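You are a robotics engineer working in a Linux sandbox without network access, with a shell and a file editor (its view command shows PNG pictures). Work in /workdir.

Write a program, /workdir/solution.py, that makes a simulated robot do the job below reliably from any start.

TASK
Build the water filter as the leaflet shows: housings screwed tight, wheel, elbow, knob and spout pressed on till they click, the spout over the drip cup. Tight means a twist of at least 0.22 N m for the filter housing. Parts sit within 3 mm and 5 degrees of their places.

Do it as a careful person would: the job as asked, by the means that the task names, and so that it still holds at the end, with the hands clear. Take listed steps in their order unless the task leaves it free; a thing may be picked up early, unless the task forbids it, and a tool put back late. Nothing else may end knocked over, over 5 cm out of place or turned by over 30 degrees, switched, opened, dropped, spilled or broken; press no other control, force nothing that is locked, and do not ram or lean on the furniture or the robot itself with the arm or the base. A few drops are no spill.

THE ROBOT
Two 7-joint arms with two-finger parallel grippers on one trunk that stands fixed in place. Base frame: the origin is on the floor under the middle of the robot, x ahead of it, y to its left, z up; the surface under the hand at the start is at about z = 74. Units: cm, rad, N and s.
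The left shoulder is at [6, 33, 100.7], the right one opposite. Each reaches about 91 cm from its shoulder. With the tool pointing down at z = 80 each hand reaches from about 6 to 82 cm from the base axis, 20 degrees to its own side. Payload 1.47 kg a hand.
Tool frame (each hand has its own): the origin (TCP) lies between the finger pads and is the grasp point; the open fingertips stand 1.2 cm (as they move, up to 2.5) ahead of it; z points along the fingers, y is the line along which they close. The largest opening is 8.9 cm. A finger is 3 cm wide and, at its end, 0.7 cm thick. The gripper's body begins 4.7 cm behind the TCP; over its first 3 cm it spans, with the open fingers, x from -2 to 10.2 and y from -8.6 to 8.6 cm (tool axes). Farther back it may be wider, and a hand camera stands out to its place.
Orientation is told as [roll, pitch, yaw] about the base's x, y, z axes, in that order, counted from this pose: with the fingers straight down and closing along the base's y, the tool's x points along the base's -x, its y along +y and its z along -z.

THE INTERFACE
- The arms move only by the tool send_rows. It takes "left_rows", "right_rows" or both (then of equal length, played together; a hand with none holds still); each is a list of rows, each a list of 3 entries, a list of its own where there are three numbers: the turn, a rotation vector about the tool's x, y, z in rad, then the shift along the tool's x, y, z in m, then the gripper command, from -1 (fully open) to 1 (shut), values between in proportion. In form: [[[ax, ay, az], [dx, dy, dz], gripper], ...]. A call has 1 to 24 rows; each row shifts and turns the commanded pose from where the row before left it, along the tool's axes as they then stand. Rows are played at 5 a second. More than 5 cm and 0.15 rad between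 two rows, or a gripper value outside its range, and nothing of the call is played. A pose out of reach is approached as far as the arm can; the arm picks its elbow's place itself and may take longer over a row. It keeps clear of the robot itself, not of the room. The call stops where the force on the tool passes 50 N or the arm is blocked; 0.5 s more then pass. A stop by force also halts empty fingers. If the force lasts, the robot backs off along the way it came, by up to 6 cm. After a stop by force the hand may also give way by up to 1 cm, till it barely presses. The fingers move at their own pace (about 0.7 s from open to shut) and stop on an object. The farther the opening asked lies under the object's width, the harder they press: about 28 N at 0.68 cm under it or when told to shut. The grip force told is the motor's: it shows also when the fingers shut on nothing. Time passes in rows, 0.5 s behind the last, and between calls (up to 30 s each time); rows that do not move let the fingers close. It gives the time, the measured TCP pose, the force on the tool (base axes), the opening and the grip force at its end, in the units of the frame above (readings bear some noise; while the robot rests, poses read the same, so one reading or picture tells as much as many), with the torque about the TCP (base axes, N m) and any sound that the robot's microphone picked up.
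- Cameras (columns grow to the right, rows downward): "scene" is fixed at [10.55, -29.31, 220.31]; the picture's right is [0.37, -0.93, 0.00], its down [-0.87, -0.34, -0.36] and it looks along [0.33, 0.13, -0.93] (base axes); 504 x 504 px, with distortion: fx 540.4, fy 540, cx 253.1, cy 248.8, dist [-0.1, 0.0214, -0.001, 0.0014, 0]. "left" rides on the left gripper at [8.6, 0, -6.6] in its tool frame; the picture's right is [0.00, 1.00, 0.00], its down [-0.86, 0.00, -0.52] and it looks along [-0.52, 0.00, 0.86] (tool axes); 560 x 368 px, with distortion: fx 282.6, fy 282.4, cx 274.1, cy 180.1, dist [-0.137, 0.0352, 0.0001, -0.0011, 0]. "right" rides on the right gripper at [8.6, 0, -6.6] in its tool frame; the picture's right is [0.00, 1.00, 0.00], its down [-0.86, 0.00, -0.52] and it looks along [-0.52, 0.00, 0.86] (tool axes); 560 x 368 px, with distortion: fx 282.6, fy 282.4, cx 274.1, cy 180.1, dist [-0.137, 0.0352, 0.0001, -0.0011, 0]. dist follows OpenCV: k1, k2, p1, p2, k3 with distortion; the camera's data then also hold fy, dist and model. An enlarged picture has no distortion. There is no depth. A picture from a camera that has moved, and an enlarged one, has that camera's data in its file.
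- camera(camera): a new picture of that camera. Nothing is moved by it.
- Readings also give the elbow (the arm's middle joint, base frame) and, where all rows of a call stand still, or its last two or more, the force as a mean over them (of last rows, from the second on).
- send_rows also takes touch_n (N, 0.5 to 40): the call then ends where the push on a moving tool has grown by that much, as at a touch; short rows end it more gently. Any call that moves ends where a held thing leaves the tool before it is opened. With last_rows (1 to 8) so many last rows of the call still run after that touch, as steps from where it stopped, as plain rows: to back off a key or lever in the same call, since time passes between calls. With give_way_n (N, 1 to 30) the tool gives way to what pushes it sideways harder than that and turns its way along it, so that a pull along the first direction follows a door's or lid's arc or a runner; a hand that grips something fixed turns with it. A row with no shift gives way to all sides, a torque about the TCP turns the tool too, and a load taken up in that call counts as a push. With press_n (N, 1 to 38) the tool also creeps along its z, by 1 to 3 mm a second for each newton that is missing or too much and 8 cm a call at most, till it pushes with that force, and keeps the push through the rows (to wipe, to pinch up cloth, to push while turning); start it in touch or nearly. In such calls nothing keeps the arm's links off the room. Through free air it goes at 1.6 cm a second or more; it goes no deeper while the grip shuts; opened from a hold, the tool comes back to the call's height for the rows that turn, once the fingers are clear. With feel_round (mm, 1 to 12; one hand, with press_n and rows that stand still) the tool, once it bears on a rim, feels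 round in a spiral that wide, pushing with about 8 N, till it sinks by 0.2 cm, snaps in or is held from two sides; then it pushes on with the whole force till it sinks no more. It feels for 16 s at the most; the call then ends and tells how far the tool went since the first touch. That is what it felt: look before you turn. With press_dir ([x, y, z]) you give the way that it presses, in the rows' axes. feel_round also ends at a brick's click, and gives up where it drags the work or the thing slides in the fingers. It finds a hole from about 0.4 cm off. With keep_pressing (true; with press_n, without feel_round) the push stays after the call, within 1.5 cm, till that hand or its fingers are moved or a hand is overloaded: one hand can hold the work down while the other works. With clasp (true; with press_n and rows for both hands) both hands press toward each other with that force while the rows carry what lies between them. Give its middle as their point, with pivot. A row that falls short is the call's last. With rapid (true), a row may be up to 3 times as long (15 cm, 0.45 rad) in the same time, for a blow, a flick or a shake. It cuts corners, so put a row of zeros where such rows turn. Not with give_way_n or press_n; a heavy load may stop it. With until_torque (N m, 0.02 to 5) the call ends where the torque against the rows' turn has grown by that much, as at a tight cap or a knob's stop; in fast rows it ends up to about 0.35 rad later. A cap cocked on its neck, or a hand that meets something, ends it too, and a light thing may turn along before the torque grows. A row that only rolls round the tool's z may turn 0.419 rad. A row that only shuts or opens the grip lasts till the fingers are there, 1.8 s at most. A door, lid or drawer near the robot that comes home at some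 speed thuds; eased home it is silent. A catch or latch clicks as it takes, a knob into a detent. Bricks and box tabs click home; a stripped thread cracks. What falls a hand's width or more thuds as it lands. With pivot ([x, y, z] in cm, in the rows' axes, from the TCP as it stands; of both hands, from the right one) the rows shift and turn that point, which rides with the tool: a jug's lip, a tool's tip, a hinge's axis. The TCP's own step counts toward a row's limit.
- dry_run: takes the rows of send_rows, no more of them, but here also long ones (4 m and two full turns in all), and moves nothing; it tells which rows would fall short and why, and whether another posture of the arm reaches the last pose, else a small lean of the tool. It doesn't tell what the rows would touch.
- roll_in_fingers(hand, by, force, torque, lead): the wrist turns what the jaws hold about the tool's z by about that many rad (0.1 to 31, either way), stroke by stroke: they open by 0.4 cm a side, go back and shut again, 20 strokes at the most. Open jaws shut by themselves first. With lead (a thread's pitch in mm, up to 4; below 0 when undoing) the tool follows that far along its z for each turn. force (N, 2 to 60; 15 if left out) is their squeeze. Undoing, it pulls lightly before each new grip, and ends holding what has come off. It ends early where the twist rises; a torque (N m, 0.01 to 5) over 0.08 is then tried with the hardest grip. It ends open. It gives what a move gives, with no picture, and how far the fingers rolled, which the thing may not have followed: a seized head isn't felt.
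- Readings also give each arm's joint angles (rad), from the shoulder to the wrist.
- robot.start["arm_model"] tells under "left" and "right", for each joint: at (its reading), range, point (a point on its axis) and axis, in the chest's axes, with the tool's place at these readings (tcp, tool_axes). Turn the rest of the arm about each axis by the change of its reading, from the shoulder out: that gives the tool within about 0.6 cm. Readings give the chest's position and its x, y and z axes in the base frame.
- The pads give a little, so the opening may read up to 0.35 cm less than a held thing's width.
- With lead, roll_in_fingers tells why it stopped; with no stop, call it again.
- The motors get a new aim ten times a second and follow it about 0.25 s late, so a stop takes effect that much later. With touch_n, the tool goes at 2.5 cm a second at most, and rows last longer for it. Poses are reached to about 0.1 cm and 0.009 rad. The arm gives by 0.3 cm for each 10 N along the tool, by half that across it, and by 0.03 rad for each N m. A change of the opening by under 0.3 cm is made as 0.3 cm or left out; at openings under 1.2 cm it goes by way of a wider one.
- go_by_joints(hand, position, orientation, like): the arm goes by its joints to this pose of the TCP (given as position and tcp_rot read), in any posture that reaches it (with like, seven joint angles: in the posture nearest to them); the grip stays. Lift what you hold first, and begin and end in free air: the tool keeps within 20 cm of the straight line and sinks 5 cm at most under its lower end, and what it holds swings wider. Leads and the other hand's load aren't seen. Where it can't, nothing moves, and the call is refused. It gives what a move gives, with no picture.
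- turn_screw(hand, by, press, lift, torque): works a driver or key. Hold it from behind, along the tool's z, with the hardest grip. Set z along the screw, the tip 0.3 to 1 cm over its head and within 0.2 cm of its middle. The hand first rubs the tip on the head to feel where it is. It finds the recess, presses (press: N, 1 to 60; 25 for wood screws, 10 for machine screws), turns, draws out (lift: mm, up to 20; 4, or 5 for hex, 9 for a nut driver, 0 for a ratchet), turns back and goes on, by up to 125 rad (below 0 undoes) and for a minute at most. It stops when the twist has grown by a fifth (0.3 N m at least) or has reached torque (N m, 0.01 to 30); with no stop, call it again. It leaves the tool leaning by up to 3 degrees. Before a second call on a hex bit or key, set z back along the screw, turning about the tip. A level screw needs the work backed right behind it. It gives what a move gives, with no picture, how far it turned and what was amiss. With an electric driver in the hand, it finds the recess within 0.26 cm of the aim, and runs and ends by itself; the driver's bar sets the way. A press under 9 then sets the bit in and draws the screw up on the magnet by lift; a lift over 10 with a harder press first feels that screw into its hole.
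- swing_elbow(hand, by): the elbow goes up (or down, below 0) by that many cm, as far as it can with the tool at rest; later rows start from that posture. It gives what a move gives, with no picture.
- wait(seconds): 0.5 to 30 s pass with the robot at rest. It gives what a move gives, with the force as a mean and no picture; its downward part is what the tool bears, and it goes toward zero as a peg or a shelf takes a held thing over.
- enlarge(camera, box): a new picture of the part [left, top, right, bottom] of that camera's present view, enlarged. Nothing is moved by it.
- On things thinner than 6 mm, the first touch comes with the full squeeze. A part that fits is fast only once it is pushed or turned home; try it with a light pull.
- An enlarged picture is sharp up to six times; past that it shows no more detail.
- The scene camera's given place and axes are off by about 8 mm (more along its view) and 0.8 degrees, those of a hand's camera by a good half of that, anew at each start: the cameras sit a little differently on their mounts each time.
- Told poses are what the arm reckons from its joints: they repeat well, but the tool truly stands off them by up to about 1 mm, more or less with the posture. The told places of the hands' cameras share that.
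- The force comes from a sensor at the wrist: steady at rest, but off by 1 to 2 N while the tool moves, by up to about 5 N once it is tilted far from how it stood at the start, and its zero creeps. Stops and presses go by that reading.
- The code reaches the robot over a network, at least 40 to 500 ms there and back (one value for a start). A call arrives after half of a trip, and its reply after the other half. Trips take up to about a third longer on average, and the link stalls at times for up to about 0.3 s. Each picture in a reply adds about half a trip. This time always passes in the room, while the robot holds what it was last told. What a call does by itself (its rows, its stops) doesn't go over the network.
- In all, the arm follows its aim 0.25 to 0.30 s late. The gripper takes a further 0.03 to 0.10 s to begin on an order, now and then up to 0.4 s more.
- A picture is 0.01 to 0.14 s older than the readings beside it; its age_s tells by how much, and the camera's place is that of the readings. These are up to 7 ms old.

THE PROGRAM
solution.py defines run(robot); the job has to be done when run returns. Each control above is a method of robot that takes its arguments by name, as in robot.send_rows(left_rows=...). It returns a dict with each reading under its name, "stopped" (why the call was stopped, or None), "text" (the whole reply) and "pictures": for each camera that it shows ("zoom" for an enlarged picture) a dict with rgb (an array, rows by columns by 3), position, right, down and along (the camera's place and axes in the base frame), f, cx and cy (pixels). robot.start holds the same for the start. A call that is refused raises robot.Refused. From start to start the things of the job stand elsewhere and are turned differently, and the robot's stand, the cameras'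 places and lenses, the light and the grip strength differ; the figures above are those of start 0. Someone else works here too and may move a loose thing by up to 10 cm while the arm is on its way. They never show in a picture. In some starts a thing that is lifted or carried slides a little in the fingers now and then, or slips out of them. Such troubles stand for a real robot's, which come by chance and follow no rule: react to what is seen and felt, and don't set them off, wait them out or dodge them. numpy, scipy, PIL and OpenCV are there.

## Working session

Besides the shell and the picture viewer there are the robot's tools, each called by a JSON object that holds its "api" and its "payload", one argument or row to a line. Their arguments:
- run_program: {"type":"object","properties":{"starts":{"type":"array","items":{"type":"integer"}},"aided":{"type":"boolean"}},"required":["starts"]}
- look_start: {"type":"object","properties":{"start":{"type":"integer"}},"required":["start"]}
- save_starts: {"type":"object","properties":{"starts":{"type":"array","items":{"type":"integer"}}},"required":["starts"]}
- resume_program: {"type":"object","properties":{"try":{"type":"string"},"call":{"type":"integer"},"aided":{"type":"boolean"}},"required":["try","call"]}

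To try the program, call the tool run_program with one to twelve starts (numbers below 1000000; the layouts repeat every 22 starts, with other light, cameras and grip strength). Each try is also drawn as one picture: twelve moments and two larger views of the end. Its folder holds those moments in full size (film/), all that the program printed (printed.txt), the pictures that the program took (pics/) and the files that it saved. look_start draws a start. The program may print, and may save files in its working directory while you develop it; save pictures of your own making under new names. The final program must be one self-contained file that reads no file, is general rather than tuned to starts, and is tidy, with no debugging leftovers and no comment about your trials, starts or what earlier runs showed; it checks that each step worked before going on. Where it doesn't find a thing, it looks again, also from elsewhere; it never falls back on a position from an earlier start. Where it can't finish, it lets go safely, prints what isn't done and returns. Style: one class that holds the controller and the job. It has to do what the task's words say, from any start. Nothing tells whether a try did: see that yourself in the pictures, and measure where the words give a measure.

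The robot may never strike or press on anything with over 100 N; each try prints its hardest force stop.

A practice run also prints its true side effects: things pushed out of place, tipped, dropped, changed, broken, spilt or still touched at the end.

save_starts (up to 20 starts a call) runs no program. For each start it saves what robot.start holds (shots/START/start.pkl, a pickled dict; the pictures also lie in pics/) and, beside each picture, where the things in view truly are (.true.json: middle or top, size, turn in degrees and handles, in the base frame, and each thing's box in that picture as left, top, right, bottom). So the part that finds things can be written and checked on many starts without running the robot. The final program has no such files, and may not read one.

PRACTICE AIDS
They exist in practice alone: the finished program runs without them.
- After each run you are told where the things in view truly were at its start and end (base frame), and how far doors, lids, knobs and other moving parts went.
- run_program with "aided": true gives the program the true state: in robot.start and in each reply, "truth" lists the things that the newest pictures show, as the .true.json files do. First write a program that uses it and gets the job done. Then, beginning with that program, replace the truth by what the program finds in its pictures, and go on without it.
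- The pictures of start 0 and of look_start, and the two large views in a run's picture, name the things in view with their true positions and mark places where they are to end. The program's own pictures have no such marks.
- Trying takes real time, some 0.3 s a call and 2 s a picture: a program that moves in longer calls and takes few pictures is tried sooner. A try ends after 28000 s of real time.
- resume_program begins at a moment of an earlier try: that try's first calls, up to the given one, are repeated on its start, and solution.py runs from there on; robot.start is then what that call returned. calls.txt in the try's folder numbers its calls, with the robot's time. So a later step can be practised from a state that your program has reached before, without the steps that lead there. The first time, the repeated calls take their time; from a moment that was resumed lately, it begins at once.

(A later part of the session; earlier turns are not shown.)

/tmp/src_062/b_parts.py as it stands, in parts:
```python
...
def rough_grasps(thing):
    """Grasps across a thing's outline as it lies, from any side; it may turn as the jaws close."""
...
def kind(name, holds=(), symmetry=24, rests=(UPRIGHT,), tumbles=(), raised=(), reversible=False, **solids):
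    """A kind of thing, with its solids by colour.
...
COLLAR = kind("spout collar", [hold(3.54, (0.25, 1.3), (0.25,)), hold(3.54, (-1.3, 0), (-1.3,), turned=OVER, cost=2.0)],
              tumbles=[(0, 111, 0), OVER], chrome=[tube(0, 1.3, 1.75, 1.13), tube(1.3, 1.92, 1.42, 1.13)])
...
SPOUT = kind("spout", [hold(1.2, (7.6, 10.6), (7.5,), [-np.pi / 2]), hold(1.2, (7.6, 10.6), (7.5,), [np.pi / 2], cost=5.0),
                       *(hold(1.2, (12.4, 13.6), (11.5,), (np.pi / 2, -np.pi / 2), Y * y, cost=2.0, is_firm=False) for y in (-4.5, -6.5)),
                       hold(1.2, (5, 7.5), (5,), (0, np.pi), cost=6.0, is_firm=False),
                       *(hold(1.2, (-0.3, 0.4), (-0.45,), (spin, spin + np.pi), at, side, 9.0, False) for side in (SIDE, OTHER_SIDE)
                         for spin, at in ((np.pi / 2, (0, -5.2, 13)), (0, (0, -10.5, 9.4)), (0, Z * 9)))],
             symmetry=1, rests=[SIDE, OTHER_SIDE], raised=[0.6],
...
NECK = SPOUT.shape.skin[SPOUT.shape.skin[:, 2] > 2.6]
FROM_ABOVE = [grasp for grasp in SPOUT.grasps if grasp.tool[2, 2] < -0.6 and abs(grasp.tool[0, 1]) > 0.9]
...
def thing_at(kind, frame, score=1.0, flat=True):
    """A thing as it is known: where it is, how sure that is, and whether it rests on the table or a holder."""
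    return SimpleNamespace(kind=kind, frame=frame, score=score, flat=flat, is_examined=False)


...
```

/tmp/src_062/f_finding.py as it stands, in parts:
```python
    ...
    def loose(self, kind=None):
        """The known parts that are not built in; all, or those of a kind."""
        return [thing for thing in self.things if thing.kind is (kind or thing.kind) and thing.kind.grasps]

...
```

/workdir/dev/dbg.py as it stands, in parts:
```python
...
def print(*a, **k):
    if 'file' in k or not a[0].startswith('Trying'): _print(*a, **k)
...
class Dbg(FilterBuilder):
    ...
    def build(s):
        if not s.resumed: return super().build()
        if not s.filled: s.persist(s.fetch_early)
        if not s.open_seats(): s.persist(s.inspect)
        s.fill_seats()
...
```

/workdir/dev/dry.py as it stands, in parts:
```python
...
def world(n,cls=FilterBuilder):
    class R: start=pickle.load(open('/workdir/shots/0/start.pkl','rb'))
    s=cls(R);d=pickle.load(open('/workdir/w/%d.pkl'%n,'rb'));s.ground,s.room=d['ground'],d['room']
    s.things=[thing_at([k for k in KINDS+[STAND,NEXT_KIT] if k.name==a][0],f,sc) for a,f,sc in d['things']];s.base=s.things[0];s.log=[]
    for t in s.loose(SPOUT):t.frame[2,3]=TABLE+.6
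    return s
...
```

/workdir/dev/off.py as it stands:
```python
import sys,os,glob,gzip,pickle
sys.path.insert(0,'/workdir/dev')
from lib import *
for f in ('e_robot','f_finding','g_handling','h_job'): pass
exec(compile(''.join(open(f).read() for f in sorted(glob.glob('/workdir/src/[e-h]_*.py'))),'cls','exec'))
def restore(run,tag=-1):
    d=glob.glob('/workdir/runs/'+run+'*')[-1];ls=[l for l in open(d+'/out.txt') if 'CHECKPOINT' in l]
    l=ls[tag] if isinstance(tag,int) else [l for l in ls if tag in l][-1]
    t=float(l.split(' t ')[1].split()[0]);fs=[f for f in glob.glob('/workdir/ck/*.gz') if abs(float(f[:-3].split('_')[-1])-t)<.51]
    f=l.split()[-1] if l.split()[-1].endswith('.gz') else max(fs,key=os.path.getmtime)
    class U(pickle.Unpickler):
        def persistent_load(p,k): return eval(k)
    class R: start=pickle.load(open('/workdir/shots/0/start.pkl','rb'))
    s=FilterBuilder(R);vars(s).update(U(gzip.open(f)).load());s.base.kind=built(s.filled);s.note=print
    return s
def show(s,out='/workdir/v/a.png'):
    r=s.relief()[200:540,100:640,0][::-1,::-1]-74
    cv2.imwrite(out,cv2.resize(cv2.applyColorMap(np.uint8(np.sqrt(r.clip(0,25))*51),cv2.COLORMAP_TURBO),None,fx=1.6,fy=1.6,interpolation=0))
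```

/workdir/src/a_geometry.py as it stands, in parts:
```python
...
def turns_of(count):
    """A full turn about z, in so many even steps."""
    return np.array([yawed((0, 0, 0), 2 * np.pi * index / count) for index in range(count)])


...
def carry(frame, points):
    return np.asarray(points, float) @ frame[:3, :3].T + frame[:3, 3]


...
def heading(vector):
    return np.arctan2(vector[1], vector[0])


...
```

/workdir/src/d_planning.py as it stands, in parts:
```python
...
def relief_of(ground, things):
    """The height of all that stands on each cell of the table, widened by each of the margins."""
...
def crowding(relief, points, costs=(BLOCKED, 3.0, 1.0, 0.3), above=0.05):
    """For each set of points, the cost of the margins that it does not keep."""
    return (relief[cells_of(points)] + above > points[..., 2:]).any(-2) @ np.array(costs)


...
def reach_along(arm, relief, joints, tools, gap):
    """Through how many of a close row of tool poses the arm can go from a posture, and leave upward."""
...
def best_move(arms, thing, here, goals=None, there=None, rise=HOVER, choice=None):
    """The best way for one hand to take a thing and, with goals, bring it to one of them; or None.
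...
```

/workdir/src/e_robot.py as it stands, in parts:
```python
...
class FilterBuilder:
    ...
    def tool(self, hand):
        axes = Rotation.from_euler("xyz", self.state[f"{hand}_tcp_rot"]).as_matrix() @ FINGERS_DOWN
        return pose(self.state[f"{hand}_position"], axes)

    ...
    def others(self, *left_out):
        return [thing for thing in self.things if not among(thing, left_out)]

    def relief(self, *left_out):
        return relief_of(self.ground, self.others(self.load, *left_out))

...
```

```bash
cd /workdir/dev; cat > t9.py <<'EOF'
from dry import *
class D2(Dry):
    def note(s,*w): print('  note',*w)
s=world(38,D2)
for t in s.things: print(t.kind.name,t.frame[:3,3].round(1),np.degrees(heading(t.frame[:,0])).round())
try:s.build()
except Failure as e:
    s.log.append('FAIL %s'%e);show(s,'/workdir/v/a.png')
print(*s.log)
c=s.loose(COLLAR)[0];sp=s.loose(SPOUT)[0]
print(best_move(s.arms,c,s.relief(c)),best_move(s.arms,c,s.relief(c,sp)) is not None)
for k in range(0,48,2):
    t=thing_at(SPOUT,sp.frame@turns_of(48)[k]);rel=relief_of(s.ground,[*s.others(sp,c),t]);m=best_move(s.arms,c,rel)
    print(k*7.5,m and round(m.cost,1),crowding(s.relief(sp),carry(t.frame,NECK),(1,1,0,0)))
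EOF
python t9.py; sed -n '/^def show/,/^def /p' off.py
```

```text
base [65.1 -3.6 74. ] -90.0
kit next to the filter's [54.7 49.8 74. ] 0.0
top bar [ 73.6 -10.6  74. ] 87.0
sealing ring [57.7 20.9 75.2] 0.0
sealing ring [56.  35.8 75.2] 0.0
sealing ring [56.8 28.4 75.2] 0.0
cartridge cap [ 45.6 -21.7  74. ] 0.0
cartridge cap [ 62.6 -37.6  74. ] 0.0
cartridge cap [ 81.4 -36.9  74. ] 0.0
mineral cartridge [66.7 24.1 74. ] 0.0
knob [ 56.5 -31.5  74. ] 0.0
wheel [ 49.5 -28.5  74. ] 0.0
filter housing [73.7 33.3 76.8] 177.0
filter housing [81.5 35.2 76.8] -78.0
filter housing [31.3 14.9 76.8] 9.0
drip cup [ 54.9 -38.2  74. ] 0.0
sediment cartridge [46.8 25.8 74. ] 0.0
carbon cartridge [44.3  7.4 74. ] 0.0
drip grid [ 45.6 -47.1  74. ] 0.0
spout collar [ 88.4 -28.3  74. ] 0.0
spout [ 71.1 -41.6  74.6] -180.0
elbow [ 45.6 -36.3  74.9] 115.0
spout's stand [ 71.2 -41.7  74. ] -179.0
  note SURVEYED
  note STAGE top bar 0.9 [44.   -1.   74.25]
  note SEATED sealing ring
  note SEATED sealing ring
  note SEATED sealing ring
  note SEATED sediment cartridge
  note SEATED carbon cartridge
  note SEATED mineral cartridge
  note SEATED cartridge cap
  note SEATED cartridge cap
  note SEATED cartridge cap
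  note SEATED filter housing
  note SEATED filter housing
  note SEATED filter housing
  note SEATED top bar
  note SEATED knob
  note STAGE elbow 13.3 [45.643  1.623 75.145]
  note SEATED elbow
  note SEATED wheel
  note PARK 34.0 10
barR1/0>(44,-1,t0) housL2/60 housL3/60 housL6/15 elboR3/0>(46,2,t90) elboR10/15 elboL2/15 WEAKspouR3/0TURN-68 FAIL no hand can get at the spout collar
None True
0.0 None 0
15.0 None 0
30.0 None 0
45.0 None 0
60.0 None 0
75.0 None 0
90.0 None 0
105.0 None 0
120.0 None 0
135.0 None 0
150.0 None 0
165.0 None 0
180.0 None 0
195.0 None 0
210.0 None 2
225.0 None 2
240.0 None 2
255.0 None 2
270.0 16.2 2
285.0 15.9 2
300.0 15.9 0
315.0 15.9 0
330.0 None 0
345.0 None 0
def show(s,out='/workdir/v/a.png'):
    r=s.relief()[200:540,100:640,0][::-1,::-1]-74
    cv2.imwrite(out,cv2.resize(cv2.applyColorMap(np.uint8(np.sqrt(r.clip(0,25))*51),cv2.COLORMAP_TURBO),None,fx=1.6,fy=1.6,interpolation=0))
```

View /workdir/v/a.png

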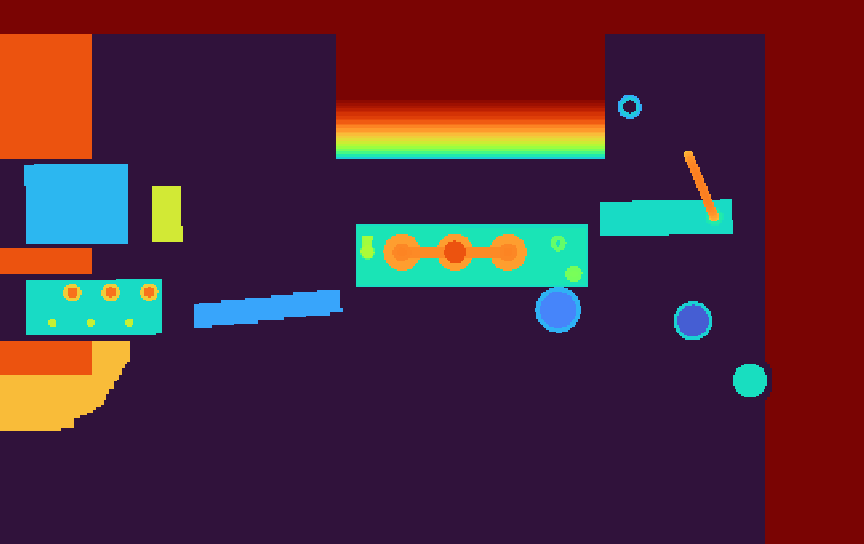

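```bash
cd /workdir/dev; cat >> t9.py <<'EOF'
relief=s.relief(sp)
for g in FROM_ABOVE:
    m=best_move(s.arms,sp,relief,choice=[g])
    if m:
        print(g.tool[:3,3].round(1),g.tool[:3,2].round(2),round(m.cost,1),m.hand,[reach_along(s.arms[m.hand],relief,m.joints,(sp.frame@turns_of(48)[way*np.arange(25)])@g.tool,2.4) for way in (1,-1)])
print(len(FROM_ABOVE))
m=best_move(s.arms,c,s.relief(c,sp));print(m.cost,(m.frame@m.grasp.tool)[:3].round(2))
m=best_move(s.arms,c,s.relief(c),choice=rough_grasps(c));print(m and m.cost)
EOF
python t9.py | tail -n +68; grep -h -e "TAKE spout" -e PARK -e "STAGE" ../runs/036_start60/out.txt
```

```text
330.0 None 0
345.0 None 0
[ 0.  -0.7 10. ] [ 0.  0. -1.] 9.5 right [0, 0]
[ 0.  -3.8 14. ] [ 0.  0. -1.] 7.9 right [0, 0]
[ 0.  -6.  14.3] [-0.   -0.26 -0.97] 7.7 right [0, 0]
[-0.  -6.  14.3] [ 0.   -0.26 -0.97] 8.0 right [0, 0]
[ 0.  -5.8 14.4] [-0.   -0.5  -0.87] 11.9 right [0, 0]
[-0.  -5.8 14.4] [ 0.   -0.5  -0.87] 12.2 right [0, 0]
84
9.795796326794896 [[  0.43   0.5    0.75  87.24]
 [  0.25  -0.87   0.43 -28.96]
 [  0.87   0.    -0.5   76.81]]
None
    STAGE top bar 0.8 [44.   -1.   74.25]
    STAGE elbow 13.5 [44.61  2.23 75.14]
    PARK 15.7 11
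    TAKE spout right cost 3.4 lean 30 w 1.2 [ 70.9  -40.91  74.6 ]
    TAKE spout collar right cost 15.1 lean 45 w 3.54 [ 87.93 -28.18  74.  ]
    STAGE drip grid 3.2 [44.   -0.   74.25]
    TAKE spout right cost 1.5 lean 15 w 1.2 [ 71.28 -41.04  74.6 ]
```

```bash
cd /workdir; wc src/*.py; cat src/d_planning.py
```

```text
   245   1266   9622 src/a_geometry.py
   215   1786  14321 src/b_parts.py
   592   4006  32413 src/c_vision.py
   355   2520  18830 src/d_planning.py
   167    998   9078 src/e_robot.py
   274   1665  15640 src/f_finding.py
   207   1271  11849 src/g_handling.py
   321   1752  16650 src/h_job.py
  2376  15264 128403 total


# ---------------------------------------------------------------- arms

LEVERS = np.array([60, 60, 45, 45, 25, 25, 12])
BALL_POINTS = np.array([-Z, *(turn(Z * (around + lean)) @ turn(Y * lean) @ -Z for lean in (0.45, 0.9, 1.57) for around in EIGHTHS)])


def arm_of(start, hand):
    """An arm's joints as twists in the base frame, and balls that cover its links."""
    model = start["arm_model"][hand]
    chest = pose(start["chest position"], np.transpose(start["chest axes"]))
    points, axes = carry(chest, model["point"]), unit(np.array(model["axis"]) @ chest[:3, :3].T)
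    twists = np.zeros((7, 4, 4))
    twists[:, :3, :3], twists[:, :3, 3] = np.cross(np.eye(3), axes[:, None]), np.cross(points, axes)
    tool = chest @ pose(model["tcp"], Rotation.from_matrix(np.transpose(model["tool_axes"])).as_matrix())
    side = 1 if hand == "left" else -1
    shoulder, elbow, wrist, flange = points[[1, 3, 5, 6]]
    fore, out = axes[4] * np.sign(axes[4] @ (wrist - elbow)), side * axes
    runs = [(2, (shoulder + points[2]) / 2, points[2], 6.0, 3), (3, elbow, elbow + 7.5 * out[3], 5.2, 2),
            (3, elbow + 7 * out[3], wrist - 20 * fore, 5.2, 3), (3, wrist - 16 * fore, wrist - 13 * fore, 5.0, 2),
            (4, wrist - 13 * fore + 2 * out[5], wrist + 6 * out[5], 4.5, 4), (5, wrist, wrist + 3 * out[5], 4.8, 2),
            (5, flange - 11 * tool[:3, 2], flange, 4.6, 3)]
    link, middle, radius = (np.array(column) for column in zip(*(
        (link, middle, radius) for link, a, b, radius, count in runs for middle in np.linspace(a, b, count))))
    return SimpleNamespace(side=side, shoulder=shoulder, rest=np.array(model["at"]), twists=twists, tool=tool,
                           limits=np.transpose(model["range"]) + [[0.1], [-0.1]], points=points, axes=axes,
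                           link=link, middle=middle, radius=radius)


def link_motions(arm, joints):
    """How each link has moved from the arm's rest, for a list of postures."""
    change = (np.atleast_2d(joints) - arm.rest)[..., None, None]
    motions = np.eye(4) + np.sin(change) * arm.twists + (1 - np.cos(change)) * (arm.twists @ arm.twists)
    for index in range(1, 7):
        motions[:, index] = motions[:, index - 1] @ motions[:, index]
    return motions


def tools_at(arm, joints):
    return link_motions(arm, joints)[:, 6] @ arm.tool


def arm_points(arm, joints):
    motions = link_motions(arm, joints)[:, arm.link]
    middles = (motions[..., :3, :3] @ arm.middle[..., None])[..., 0] + motions[..., :3, 3]
    return (middles[:, :, None] + arm.radius[:, None, None] * BALL_POINTS).reshape(len(middles), -1, 3)


def solve_joints(arm, tools, joints, swivel=None, rounds=12):
    """Postures near the given ones that reach the tool poses, and whether they do.

    With swivel, the third joint is drawn to that angle and the last one may wrap round.
    """
    joints = np.array(np.broadcast_to(joints, (len(tools), 7)))
    low, high = arm.limits.copy()
    if swivel is not None:
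        low[6], high[6] = -np.inf, np.inf
    for count in range(rounds):
        motions = link_motions(arm, joints)
        reached = motions[:, 6] @ arm.tool
        axes = (motions[..., :3, :3] @ arm.axes[..., None])[..., 0]
        points = (motions[..., :3, :3] @ arm.points[..., None])[..., 0] + motions[..., :3, 3]
        jacobian = np.concatenate([np.cross(axes, reached[:, None, :3, 3] - points) / 30, axes], -1)
        twist = Rotation.from_matrix(tools[:, :3, :3] @ reached[:, :3, :3].swapaxes(1, 2)).as_rotvec()
        error = np.c_[(tools[:, :3, 3] - reached[:, :3, 3]) / 30, twist]
        step = np.zeros_like(joints)
        if swivel is not None and count < rounds - 5:
            step[:, 2] = swivel - joints[:, 2]
        wanted = error[..., None] - jacobian.swapaxes(1, 2) @ step[..., None]
        step += (jacobian @ np.linalg.solve(jacobian.swapaxes(1, 2) @ jacobian + 1e-3 * np.eye(6), wanted))[..., 0]
        joints = (joints + step / np.abs(step / 0.5).max(1, keepdims=True).clip(1)).clip(low, high)
    joints[:, 6] = (joints[:, 6] + np.pi) % (2 * np.pi) - np.pi
    return joints, (np.linalg.norm(error, axis=1) < 0.003) & (np.abs(joints[:, 6]) <= arm.limits[1, 6] + 1e-6)


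def first_guess(arm, tools):
    """Rough postures with the elbow up, from which the tool poses can be solved."""
    away = tools[:, :3, 3] - 22 * tools[:, :3, 2] - arm.shoulder
    stretch = np.linalg.norm(away, axis=1) / 70
    joints = np.zeros((len(tools), 7))
    joints[:, 0] = -arm.side * np.arctan2(away[:, 1], away[:, 0])
    joints[:, 1], joints[:, 3], joints[:, 5] = 1.6 * stretch - 0.8, 3.2 - 2.2 * stretch, 1.2
    relative = tools_at(arm, joints)[:, :3, :3].swapaxes(1, 2) @ tools[:, :3, :3]
    sense = np.sign(arm.axes[6] @ arm.tool[:3, 2])
    joints[:, 6] = sense * np.arctan2(relative[:, 1, 0] - relative[:, 0, 1], relative[:, 0, 0] + relative[:, 1, 1])
    return joints


# ---------------------------------------------------------------- room to move

MARGINS = np.array([0.15, 0.5, 1.0, 2.0])
BLOCKED = 1000.0


def relief_of(ground, things):
    """The height of all that stands on each cell of the table, widened by each of the margins."""
    heights = ground.copy()
    for thing in things:
        points = carry(thing.frame, thing.kind.shape.skin)
        np.maximum.at(heights, cells_of(points), points[:, 2].astype(np.float32))
    sizes = 2 * np.round(MARGINS / FLOOR_CELL - 0.15).astype(int) + 1
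    return np.dstack([cv2.dilate(heights, cv2.getStructuringElement(cv2.MORPH_ELLIPSE, (n, n))) for n in sizes])


def crowding(relief, points, costs=(BLOCKED, 3.0, 1.0, 0.3), above=0.05):
    """For each set of points, the cost of the margins that it does not keep."""
    return (relief[cells_of(points)] + above > points[..., 2:]).any(-2) @ np.array(costs)


def trespass(arm, points):
    """For each set of points, whether it reaches to where the other arm is parked."""
    return ((points[..., 0] < 44.5) & (arm.side * points[..., 1] < -22) & (points[..., 2] > 94)).any(-1)


def postures_for(arm, relief, tools, nearby=()):
    """The best posture for each tool pose, and its cost.

    nearby holds lists of poses which the arm must also reach from there, by rows.
    """
    swivels = np.array([0.0, -0.6, 0.6])
    count = len(tools)
    tools, swivel = np.tile(tools, (len(swivels), 1, 1)), np.repeat(swivels, count)
    joints, reached = solve_joints(arm, tools, first_guess(arm, tools), swivel, 18)
    costs = np.where(reached, 0.4 * np.abs(swivel), BLOCKED)
    for others in (None, *nearby):
        live = np.flatnonzero(costs < BLOCKED)
        if not len(live):
            break
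        there = joints[live]
        if others is not None:
            there, reached = solve_joints(arm, others[live % count], there, rounds=6)
            costs[live] += BLOCKED * (~reached | (np.abs(there - joints[live]).max(1) > 0.9))
        strain = 4 * (np.abs(there[:, 3] - 1.7) - 0.95).clip(0) + 2 * (np.abs(there[:, 6]) - 2.6).clip(0)
        links = arm_points(arm, there)
        strain += crowding(relief, links, (BLOCKED, BLOCKED, 6, 2), 1.0) + 20 * trespass(arm, links)
        costs[live] += strain / (1 + len(nearby))
    best = costs.reshape(-1, count).argmin(0) * count + np.arange(count)
    return joints[best], np.where(costs[best] < BLOCKED / 4, costs[best], BLOCKED)


def reach_along(arm, relief, joints, tools, gap):
    """Through how many of a close row of tool poses the arm can go from a posture, and leave upward."""
    for count, tool in enumerate(tools):
        joints, reached = solve_joints(arm, np.array([tool, raised(tool, HOVER)]), joints, rounds=6)
        if (not reached.all() or crowding(relief, arm_points(arm, joints), (1, 1, 1, 0), 1.0).any()
                or crowding(relief, carry(tool, hand_points(gap)), (1, 1, 0, 0))):
            return count
    return len(tools)


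def parked(joints):
    """A folded posture in front of the arm's own shoulder."""
    return np.array([-0.1, -0.8, 0.0, 2.55, 0.0, 1.4, np.clip(joints[6], -2.6, 2.6)])


def ways_out(arm, joints):
    """Postures through which a move can leave or reach this one: higher, nearer the shoulder, or with the elbow upright."""
    tool, home = tools_at(arm, [joints, parked(joints)])
    inward = (home - tool)[:3, 3] * [1, 1, 0]
    tools = np.array([shifted(tool, Z * up + inward * share) for up, share in (
        (3, 0), (6, 0), (10, 0), (14, 0), (6, 0.15), (14, 0.15), (22, 0.15), (14, 0.4), (24, 0.4))])
    postures, reached = solve_joints(arm, tools, joints, rounds=8)
    unswivelled = [joints * (1, 1, 0, 1, 1, 1, 1) - (0, lift, 0, 0, 0, 0, 0) for lift in (0.3, 0.6)]
    return [*postures[reached], *unswivelled, parked(joints)]


def ways_between(arm, start, goal):
    """Postures on the way from one to another, with the tool at several heights, also nearer to the robot."""
    first, last = tools_at(arm, [start, goal])[:, :3, 3]
    shares, nearer, rises = np.hsplit(np.array(list(product((0.25, 0.5, 0.75), (0, 12), (0, 5, 10, 15)))), 3)
    seeds = start + shares * (goal - start)
    tools = tools_at(arm, seeds)
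    tools[:, :3, 3] = (first + shares * (last - first)) * (1, 1, 0) - nearer * X + (min(first[2], last[2]) + rises) * Z
    postures, reached = solve_joints(arm, tools, seeds, rounds=8)
    return postures[reached]


def effort(first, second):
    return np.linalg.norm((second - first) * LEVERS, axis=-1)


def hazard(tools):
    """How bad it would be to lose a part at each tool pose: high up, or near the rims of the table."""
    offside = (np.abs(tools[..., :2, 3] - (55, 0)) - (12, 30)).clip(0)
    return ((tools[..., 2, 3] - TABLE) / 20) ** 2 + ((offside / 12) ** 2).sum(-1)


def best_route(arm, relief, start, goal, carried, is_loaded):
    """The clearest and shortest list of postures from start to goal, after its cost; with a load, a low one.

    A leg counts as clear till it is part of the best route; only then is it checked.
    """
    stops = np.array([start, *ways_out(arm, start), *ways_between(arm, start, goal), *ways_out(arm, goal), goal])
    lengths, hazards = effort(stops[:, None], stops), is_loaded * hazard(tools_at(arm, stops))
    costs, is_checked = 12 + lengths * (1 + (hazards[:, None] + hazards) / 2), np.zeros(lengths.shape, bool)
    while True:
        totals, before = dijkstra(costs, indices=0, return_predecessors=True)
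        route = [len(stops) - 1]
        while route[0]:
            route.insert(0, before[route[0]])
        unchecked = [leg for leg in zip(route, route[1:]) if not is_checked[leg]]
        if not unchecked:
            return totals[-1], stops[route]
        for leg in unchecked:
            steps = np.linspace(*stops[list(leg)], int(lengths[leg] / 2.5) + 2)[1:]
            tools, links = tools_at(arm, steps), arm_points(arm, steps)
            hand = spread(tools, carried)
            risks = (crowding(relief, hand, (BLOCKED, 60, 25, 10), 1.5) + crowding(relief, hand, (0, 0, 0, 2), 3.5)
                     + crowding(relief, links, (BLOCKED, 200, 25, 5), 2.0) + 60 * trespass(arm, np.hstack([hand, links])))
            costs[leg] = 12 + lengths[leg] * (1 + is_loaded * hazard(tools).mean()) + (1 + is_loaded) * risks.sum()
            is_checked[leg] = True


# ---------------------------------------------------------------- choosing grasps

HOVER = 7.0


def way_up(tools):
    """The steepest way by which open jaws can leave what stands between them."""
    return unit(Z - tools[..., :3, 1] * tools[..., 2:3, 1])


def raised(tools, rise):
    tools = tools.copy()
    tools[..., :3, 3] += rise * way_up(tools)
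    return tools


def lifts_off(thing, tool, gap):
    """Whether jaws this wide open can rise from round a thing; only a bent one may be in their way."""
    return thing.kind.symmetry > 1 or all(
        clears(thing.kind.shape, inverse(thing.frame) @ raised(tool, rise), gap) for rise in (1.5, 3.5, 5.5))


def within_reach(arm, tools):
    """A quick test that rules out most tool poses that the arm cannot take."""
    wrists = tools[..., :3, 3] - 22 * tools[..., :3, 2]
    return ((np.abs(tools[..., 2, 1]) < 0.6) & (tools[..., 2, 2] < 0.1) & (arm.side * tools[..., 1, 3] > -CROSSING)
            & (np.linalg.norm(wrists - arm.shoulder, axis=-1) < 73))


def reach_for(arm, relief, frames, grasps, plays, rise, start=None):
    """For each grasp, the best of the frames to use it at: its cost, its index and the posture above it.

    The jaws are to have room when open by each of the plays; by a third one only if that can be.
    With a posture to start from, the nearer frames are the better.
    """
    tools = np.array([frames @ grasp.tool for grasp in grasps])
    costs = BLOCKED * ~within_reach(arm, tools) + 1.5 * (1 + tools[..., 2, 2]) + 3 * np.abs(tools[..., 2, 1])
    for grasp, row, there in zip(grasps, costs, tools):
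        for play, worst in zip(plays, (BLOCKED, BLOCKED, 3.0)):
            live, fingers_at = row < BLOCKED, hand_points(min(grasp.width + play, WIDEST))[:-len(BODY_POINTS)]
            row[live] += crowding(relief, spread(there[live], fingers_at), (worst, 0.8, 0.3, 0.1))
        row += crowding(relief, spread(raised(there, 1.5), LINE_OF_SIGHT), (2.5, 0, 0, 0))
        for share in (0, 0.4, 1):
            live = (row < BLOCKED) & ((share == 0) | (np.abs(there[:, 2, 1]) > 0.1))
            row[live] += crowding(relief, spread(raised(there[live], share * rise), BODY_POINTS), (0, BLOCKED, 3, 0.7), 0.5)
    live, joints = costs < BLOCKED, np.zeros((*costs.shape, 7))
    if live.any():
        joints[live], strain = postures_for(arm, relief, raised(tools[live], rise), [tools[live]])
        costs[live] += strain + (0 if start is None else effort(start, joints[live]) / 150)
    best = costs.argmin(1)
    return costs.min(1), best, joints[np.arange(len(grasps)), best]


def cheapest(moves):
    return min(filter(None, moves), key=lambda move: move.cost, default=None)


def best_move(arms, thing, here, goals=None, there=None, rise=HOVER, choice=None):
    """The best way for one hand to take a thing and, with goals, bring it to one of them; or None.

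    here and there are the reliefs that hold at both ends; choice lists other grasps than those of its kind.
    """
    frames, moves = thing.frame @ thing.kind.twins, []
    for hand, arm in arms.items():
        grasps = [grasp for grasp in choice or thing.kind.grasps if all(
            within_reach(arm, ends @ grasp.tool).any() for ends in (frames, goals) if ends is not None)]
        for batch in (grasps[first:first + 8] for first in range(0, len(grasps), 8)):
            if moves and min(move.cost for move in moves) < batch[0].cost + 2:
                break
            costs, starts, postures = reach_for(arm, here, frames, batch, (0, 1.0, 2.4), HOVER)
            costs[[cost < BLOCKED and not lifts_off(thing, thing.frame @ grasp.tool, grasp.width + 1)
                   for cost, grasp in zip(costs, batch)]] = BLOCKED
            live, ends = np.flatnonzero(costs < BLOCKED), np.zeros(len(batch), int)
            if len(live) and goals is not None:
                leaving, ends[live], _ = reach_for(arm, there, goals, [batch[index] for index in live], (0, 0.7), rise)
                costs[live] += leaving
            moves += [SimpleNamespace(cost=cost + grasp.cost, thing=thing, hand=hand, grasp=grasp, frame=frames[start],
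                                      joints=joints, goal=None if goals is None else goals[end])
                      for cost, grasp, start, joints, end in zip(costs, batch, starts, postures, ends) if cost < BLOCKED]
    return cheapest(moves)


def next_kit(views, room):
    """The kit to the left as a list of one thing, if its green pegs show; its tall chrome posts hardly do."""
    green = cv2.blur(colour_maps(views, [], room)(6)[list(COLOURS).index("green")], (2, 2))
    pegs = MAP[(green > 70) & (MAP[..., 1] > 30) & (MAP[..., 0] < 66)]
    if not len(pegs):
        return []
    guess = pose((np.median(pegs[:, 0]), pegs[:, 1].min() + 1, TABLE))
    return [thing_at(NEXT_KIT, *settled(views, NEXT_KIT, [guess], 3.0))]


def far_corner(kits):
    """Heights over the table that cover all that stands beyond the kit to the left."""
    corner = kits[0].frame[:2, 3] + (-8, 6) if kits else (46, 44)
    return np.float32(16.5) * (MAP > corner).all(-1)


def ground_of(views, things, room):
    """The heights of the table and of all on it that is not of the kit."""
    wood, hidden_cells = bare_table(views, things)
    explained = wood | hidden_cells | footprints(things, 1.0) | (cv2.dilate(room, square(2)) > 0)
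    unknown = cv2.morphologyEx(np.uint8(~explained), cv2.MORPH_OPEN, square(2.5))
    heights = np.maximum(room, 11 * unknown * (MAP[..., 0] > 34))
    heights[footprints(things, 0.8)] = 0
    rings = [thing.frame[:2, 3] for thing in things if thing.kind is RING and thing.frame[2, 3] > TABLE + 1]
    if len(rings) > 1:
        first, last = max(product(rings, rings), key=lambda pair: np.linalg.norm(pair[0] - pair[1]))
        along, across = np.moveaxis((MAP - (first + last) / 2) @ turn(Z * heading(last - first))[:2, :2], -1, 0)
        heights[(np.abs(along) < np.linalg.norm(last - first) / 2 + 4) & (np.abs(across) < 1.9)] = 1.2
    return TABLE + on_floor(heights)


def on_floor(heights):
    """A map of heights, spread over the finer cells of the floor."""
    return heights[map_cells(FLOOR_LOW + FLOOR_CELL * (np.moveaxis(np.indices(FLOOR_SIZE), 0, -1) + 0.5))]


def free_places(relief, kind, rest, count):
    """For a few spots on the table, the handiest first: the poses there in which a thing leaves room for the fingers."""
    free = relief[..., 0] < TABLE + 0.1
    free[:cells_of(np.array([TABLE_FRONT, 0]))[0]] = False
    room = FLOOR_CELL * cv2.distanceTransform(np.uint8(free), cv2.DIST_L2, 3)
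    frames = turns_of(24) @ shifted(rest, -carry(rest, kind.middle) * (1, 1, 0))
    spots = np.array([(x, y, TABLE) for x in np.arange(34.0, 84) for y in np.arange(-44.0, 44)])
    spare = np.array([room[cells_of(spots[:, None] + points)].min(1) for points in spread(frames, kind.shape.skin[:60])]).T
    costs = np.linalg.norm((spots[:, :2] - (44, 0)) * (1, 0.7), axis=1) / 6 + 1.5 * (5 - spare.max(1)).clip(0)
    costs[spare.max(1) < 1.8] = np.inf
    places = []
    while len(places) < count and costs.min() < np.inf:
        best = costs.argmin()
        roomy = pose(spots[best]) @ frames[spare[best] > min(spare[best].max() - 0.7, 4)]
        rolls = turns_of(2 if kind.symmetry > 2 and not is_round(kind, rest) else 1)
        places.append(np.vstack([roomy @ roll for roll in rolls]))
        costs[np.linalg.norm(spots - spots[best], axis=1) < 6] = np.inf
    return places


def goals_at(base, seat):
    """The poses in which the fingers may leave a part at its seat."""
    return shifted(base.frame @ seat.frames, Z * seat.drop)
```

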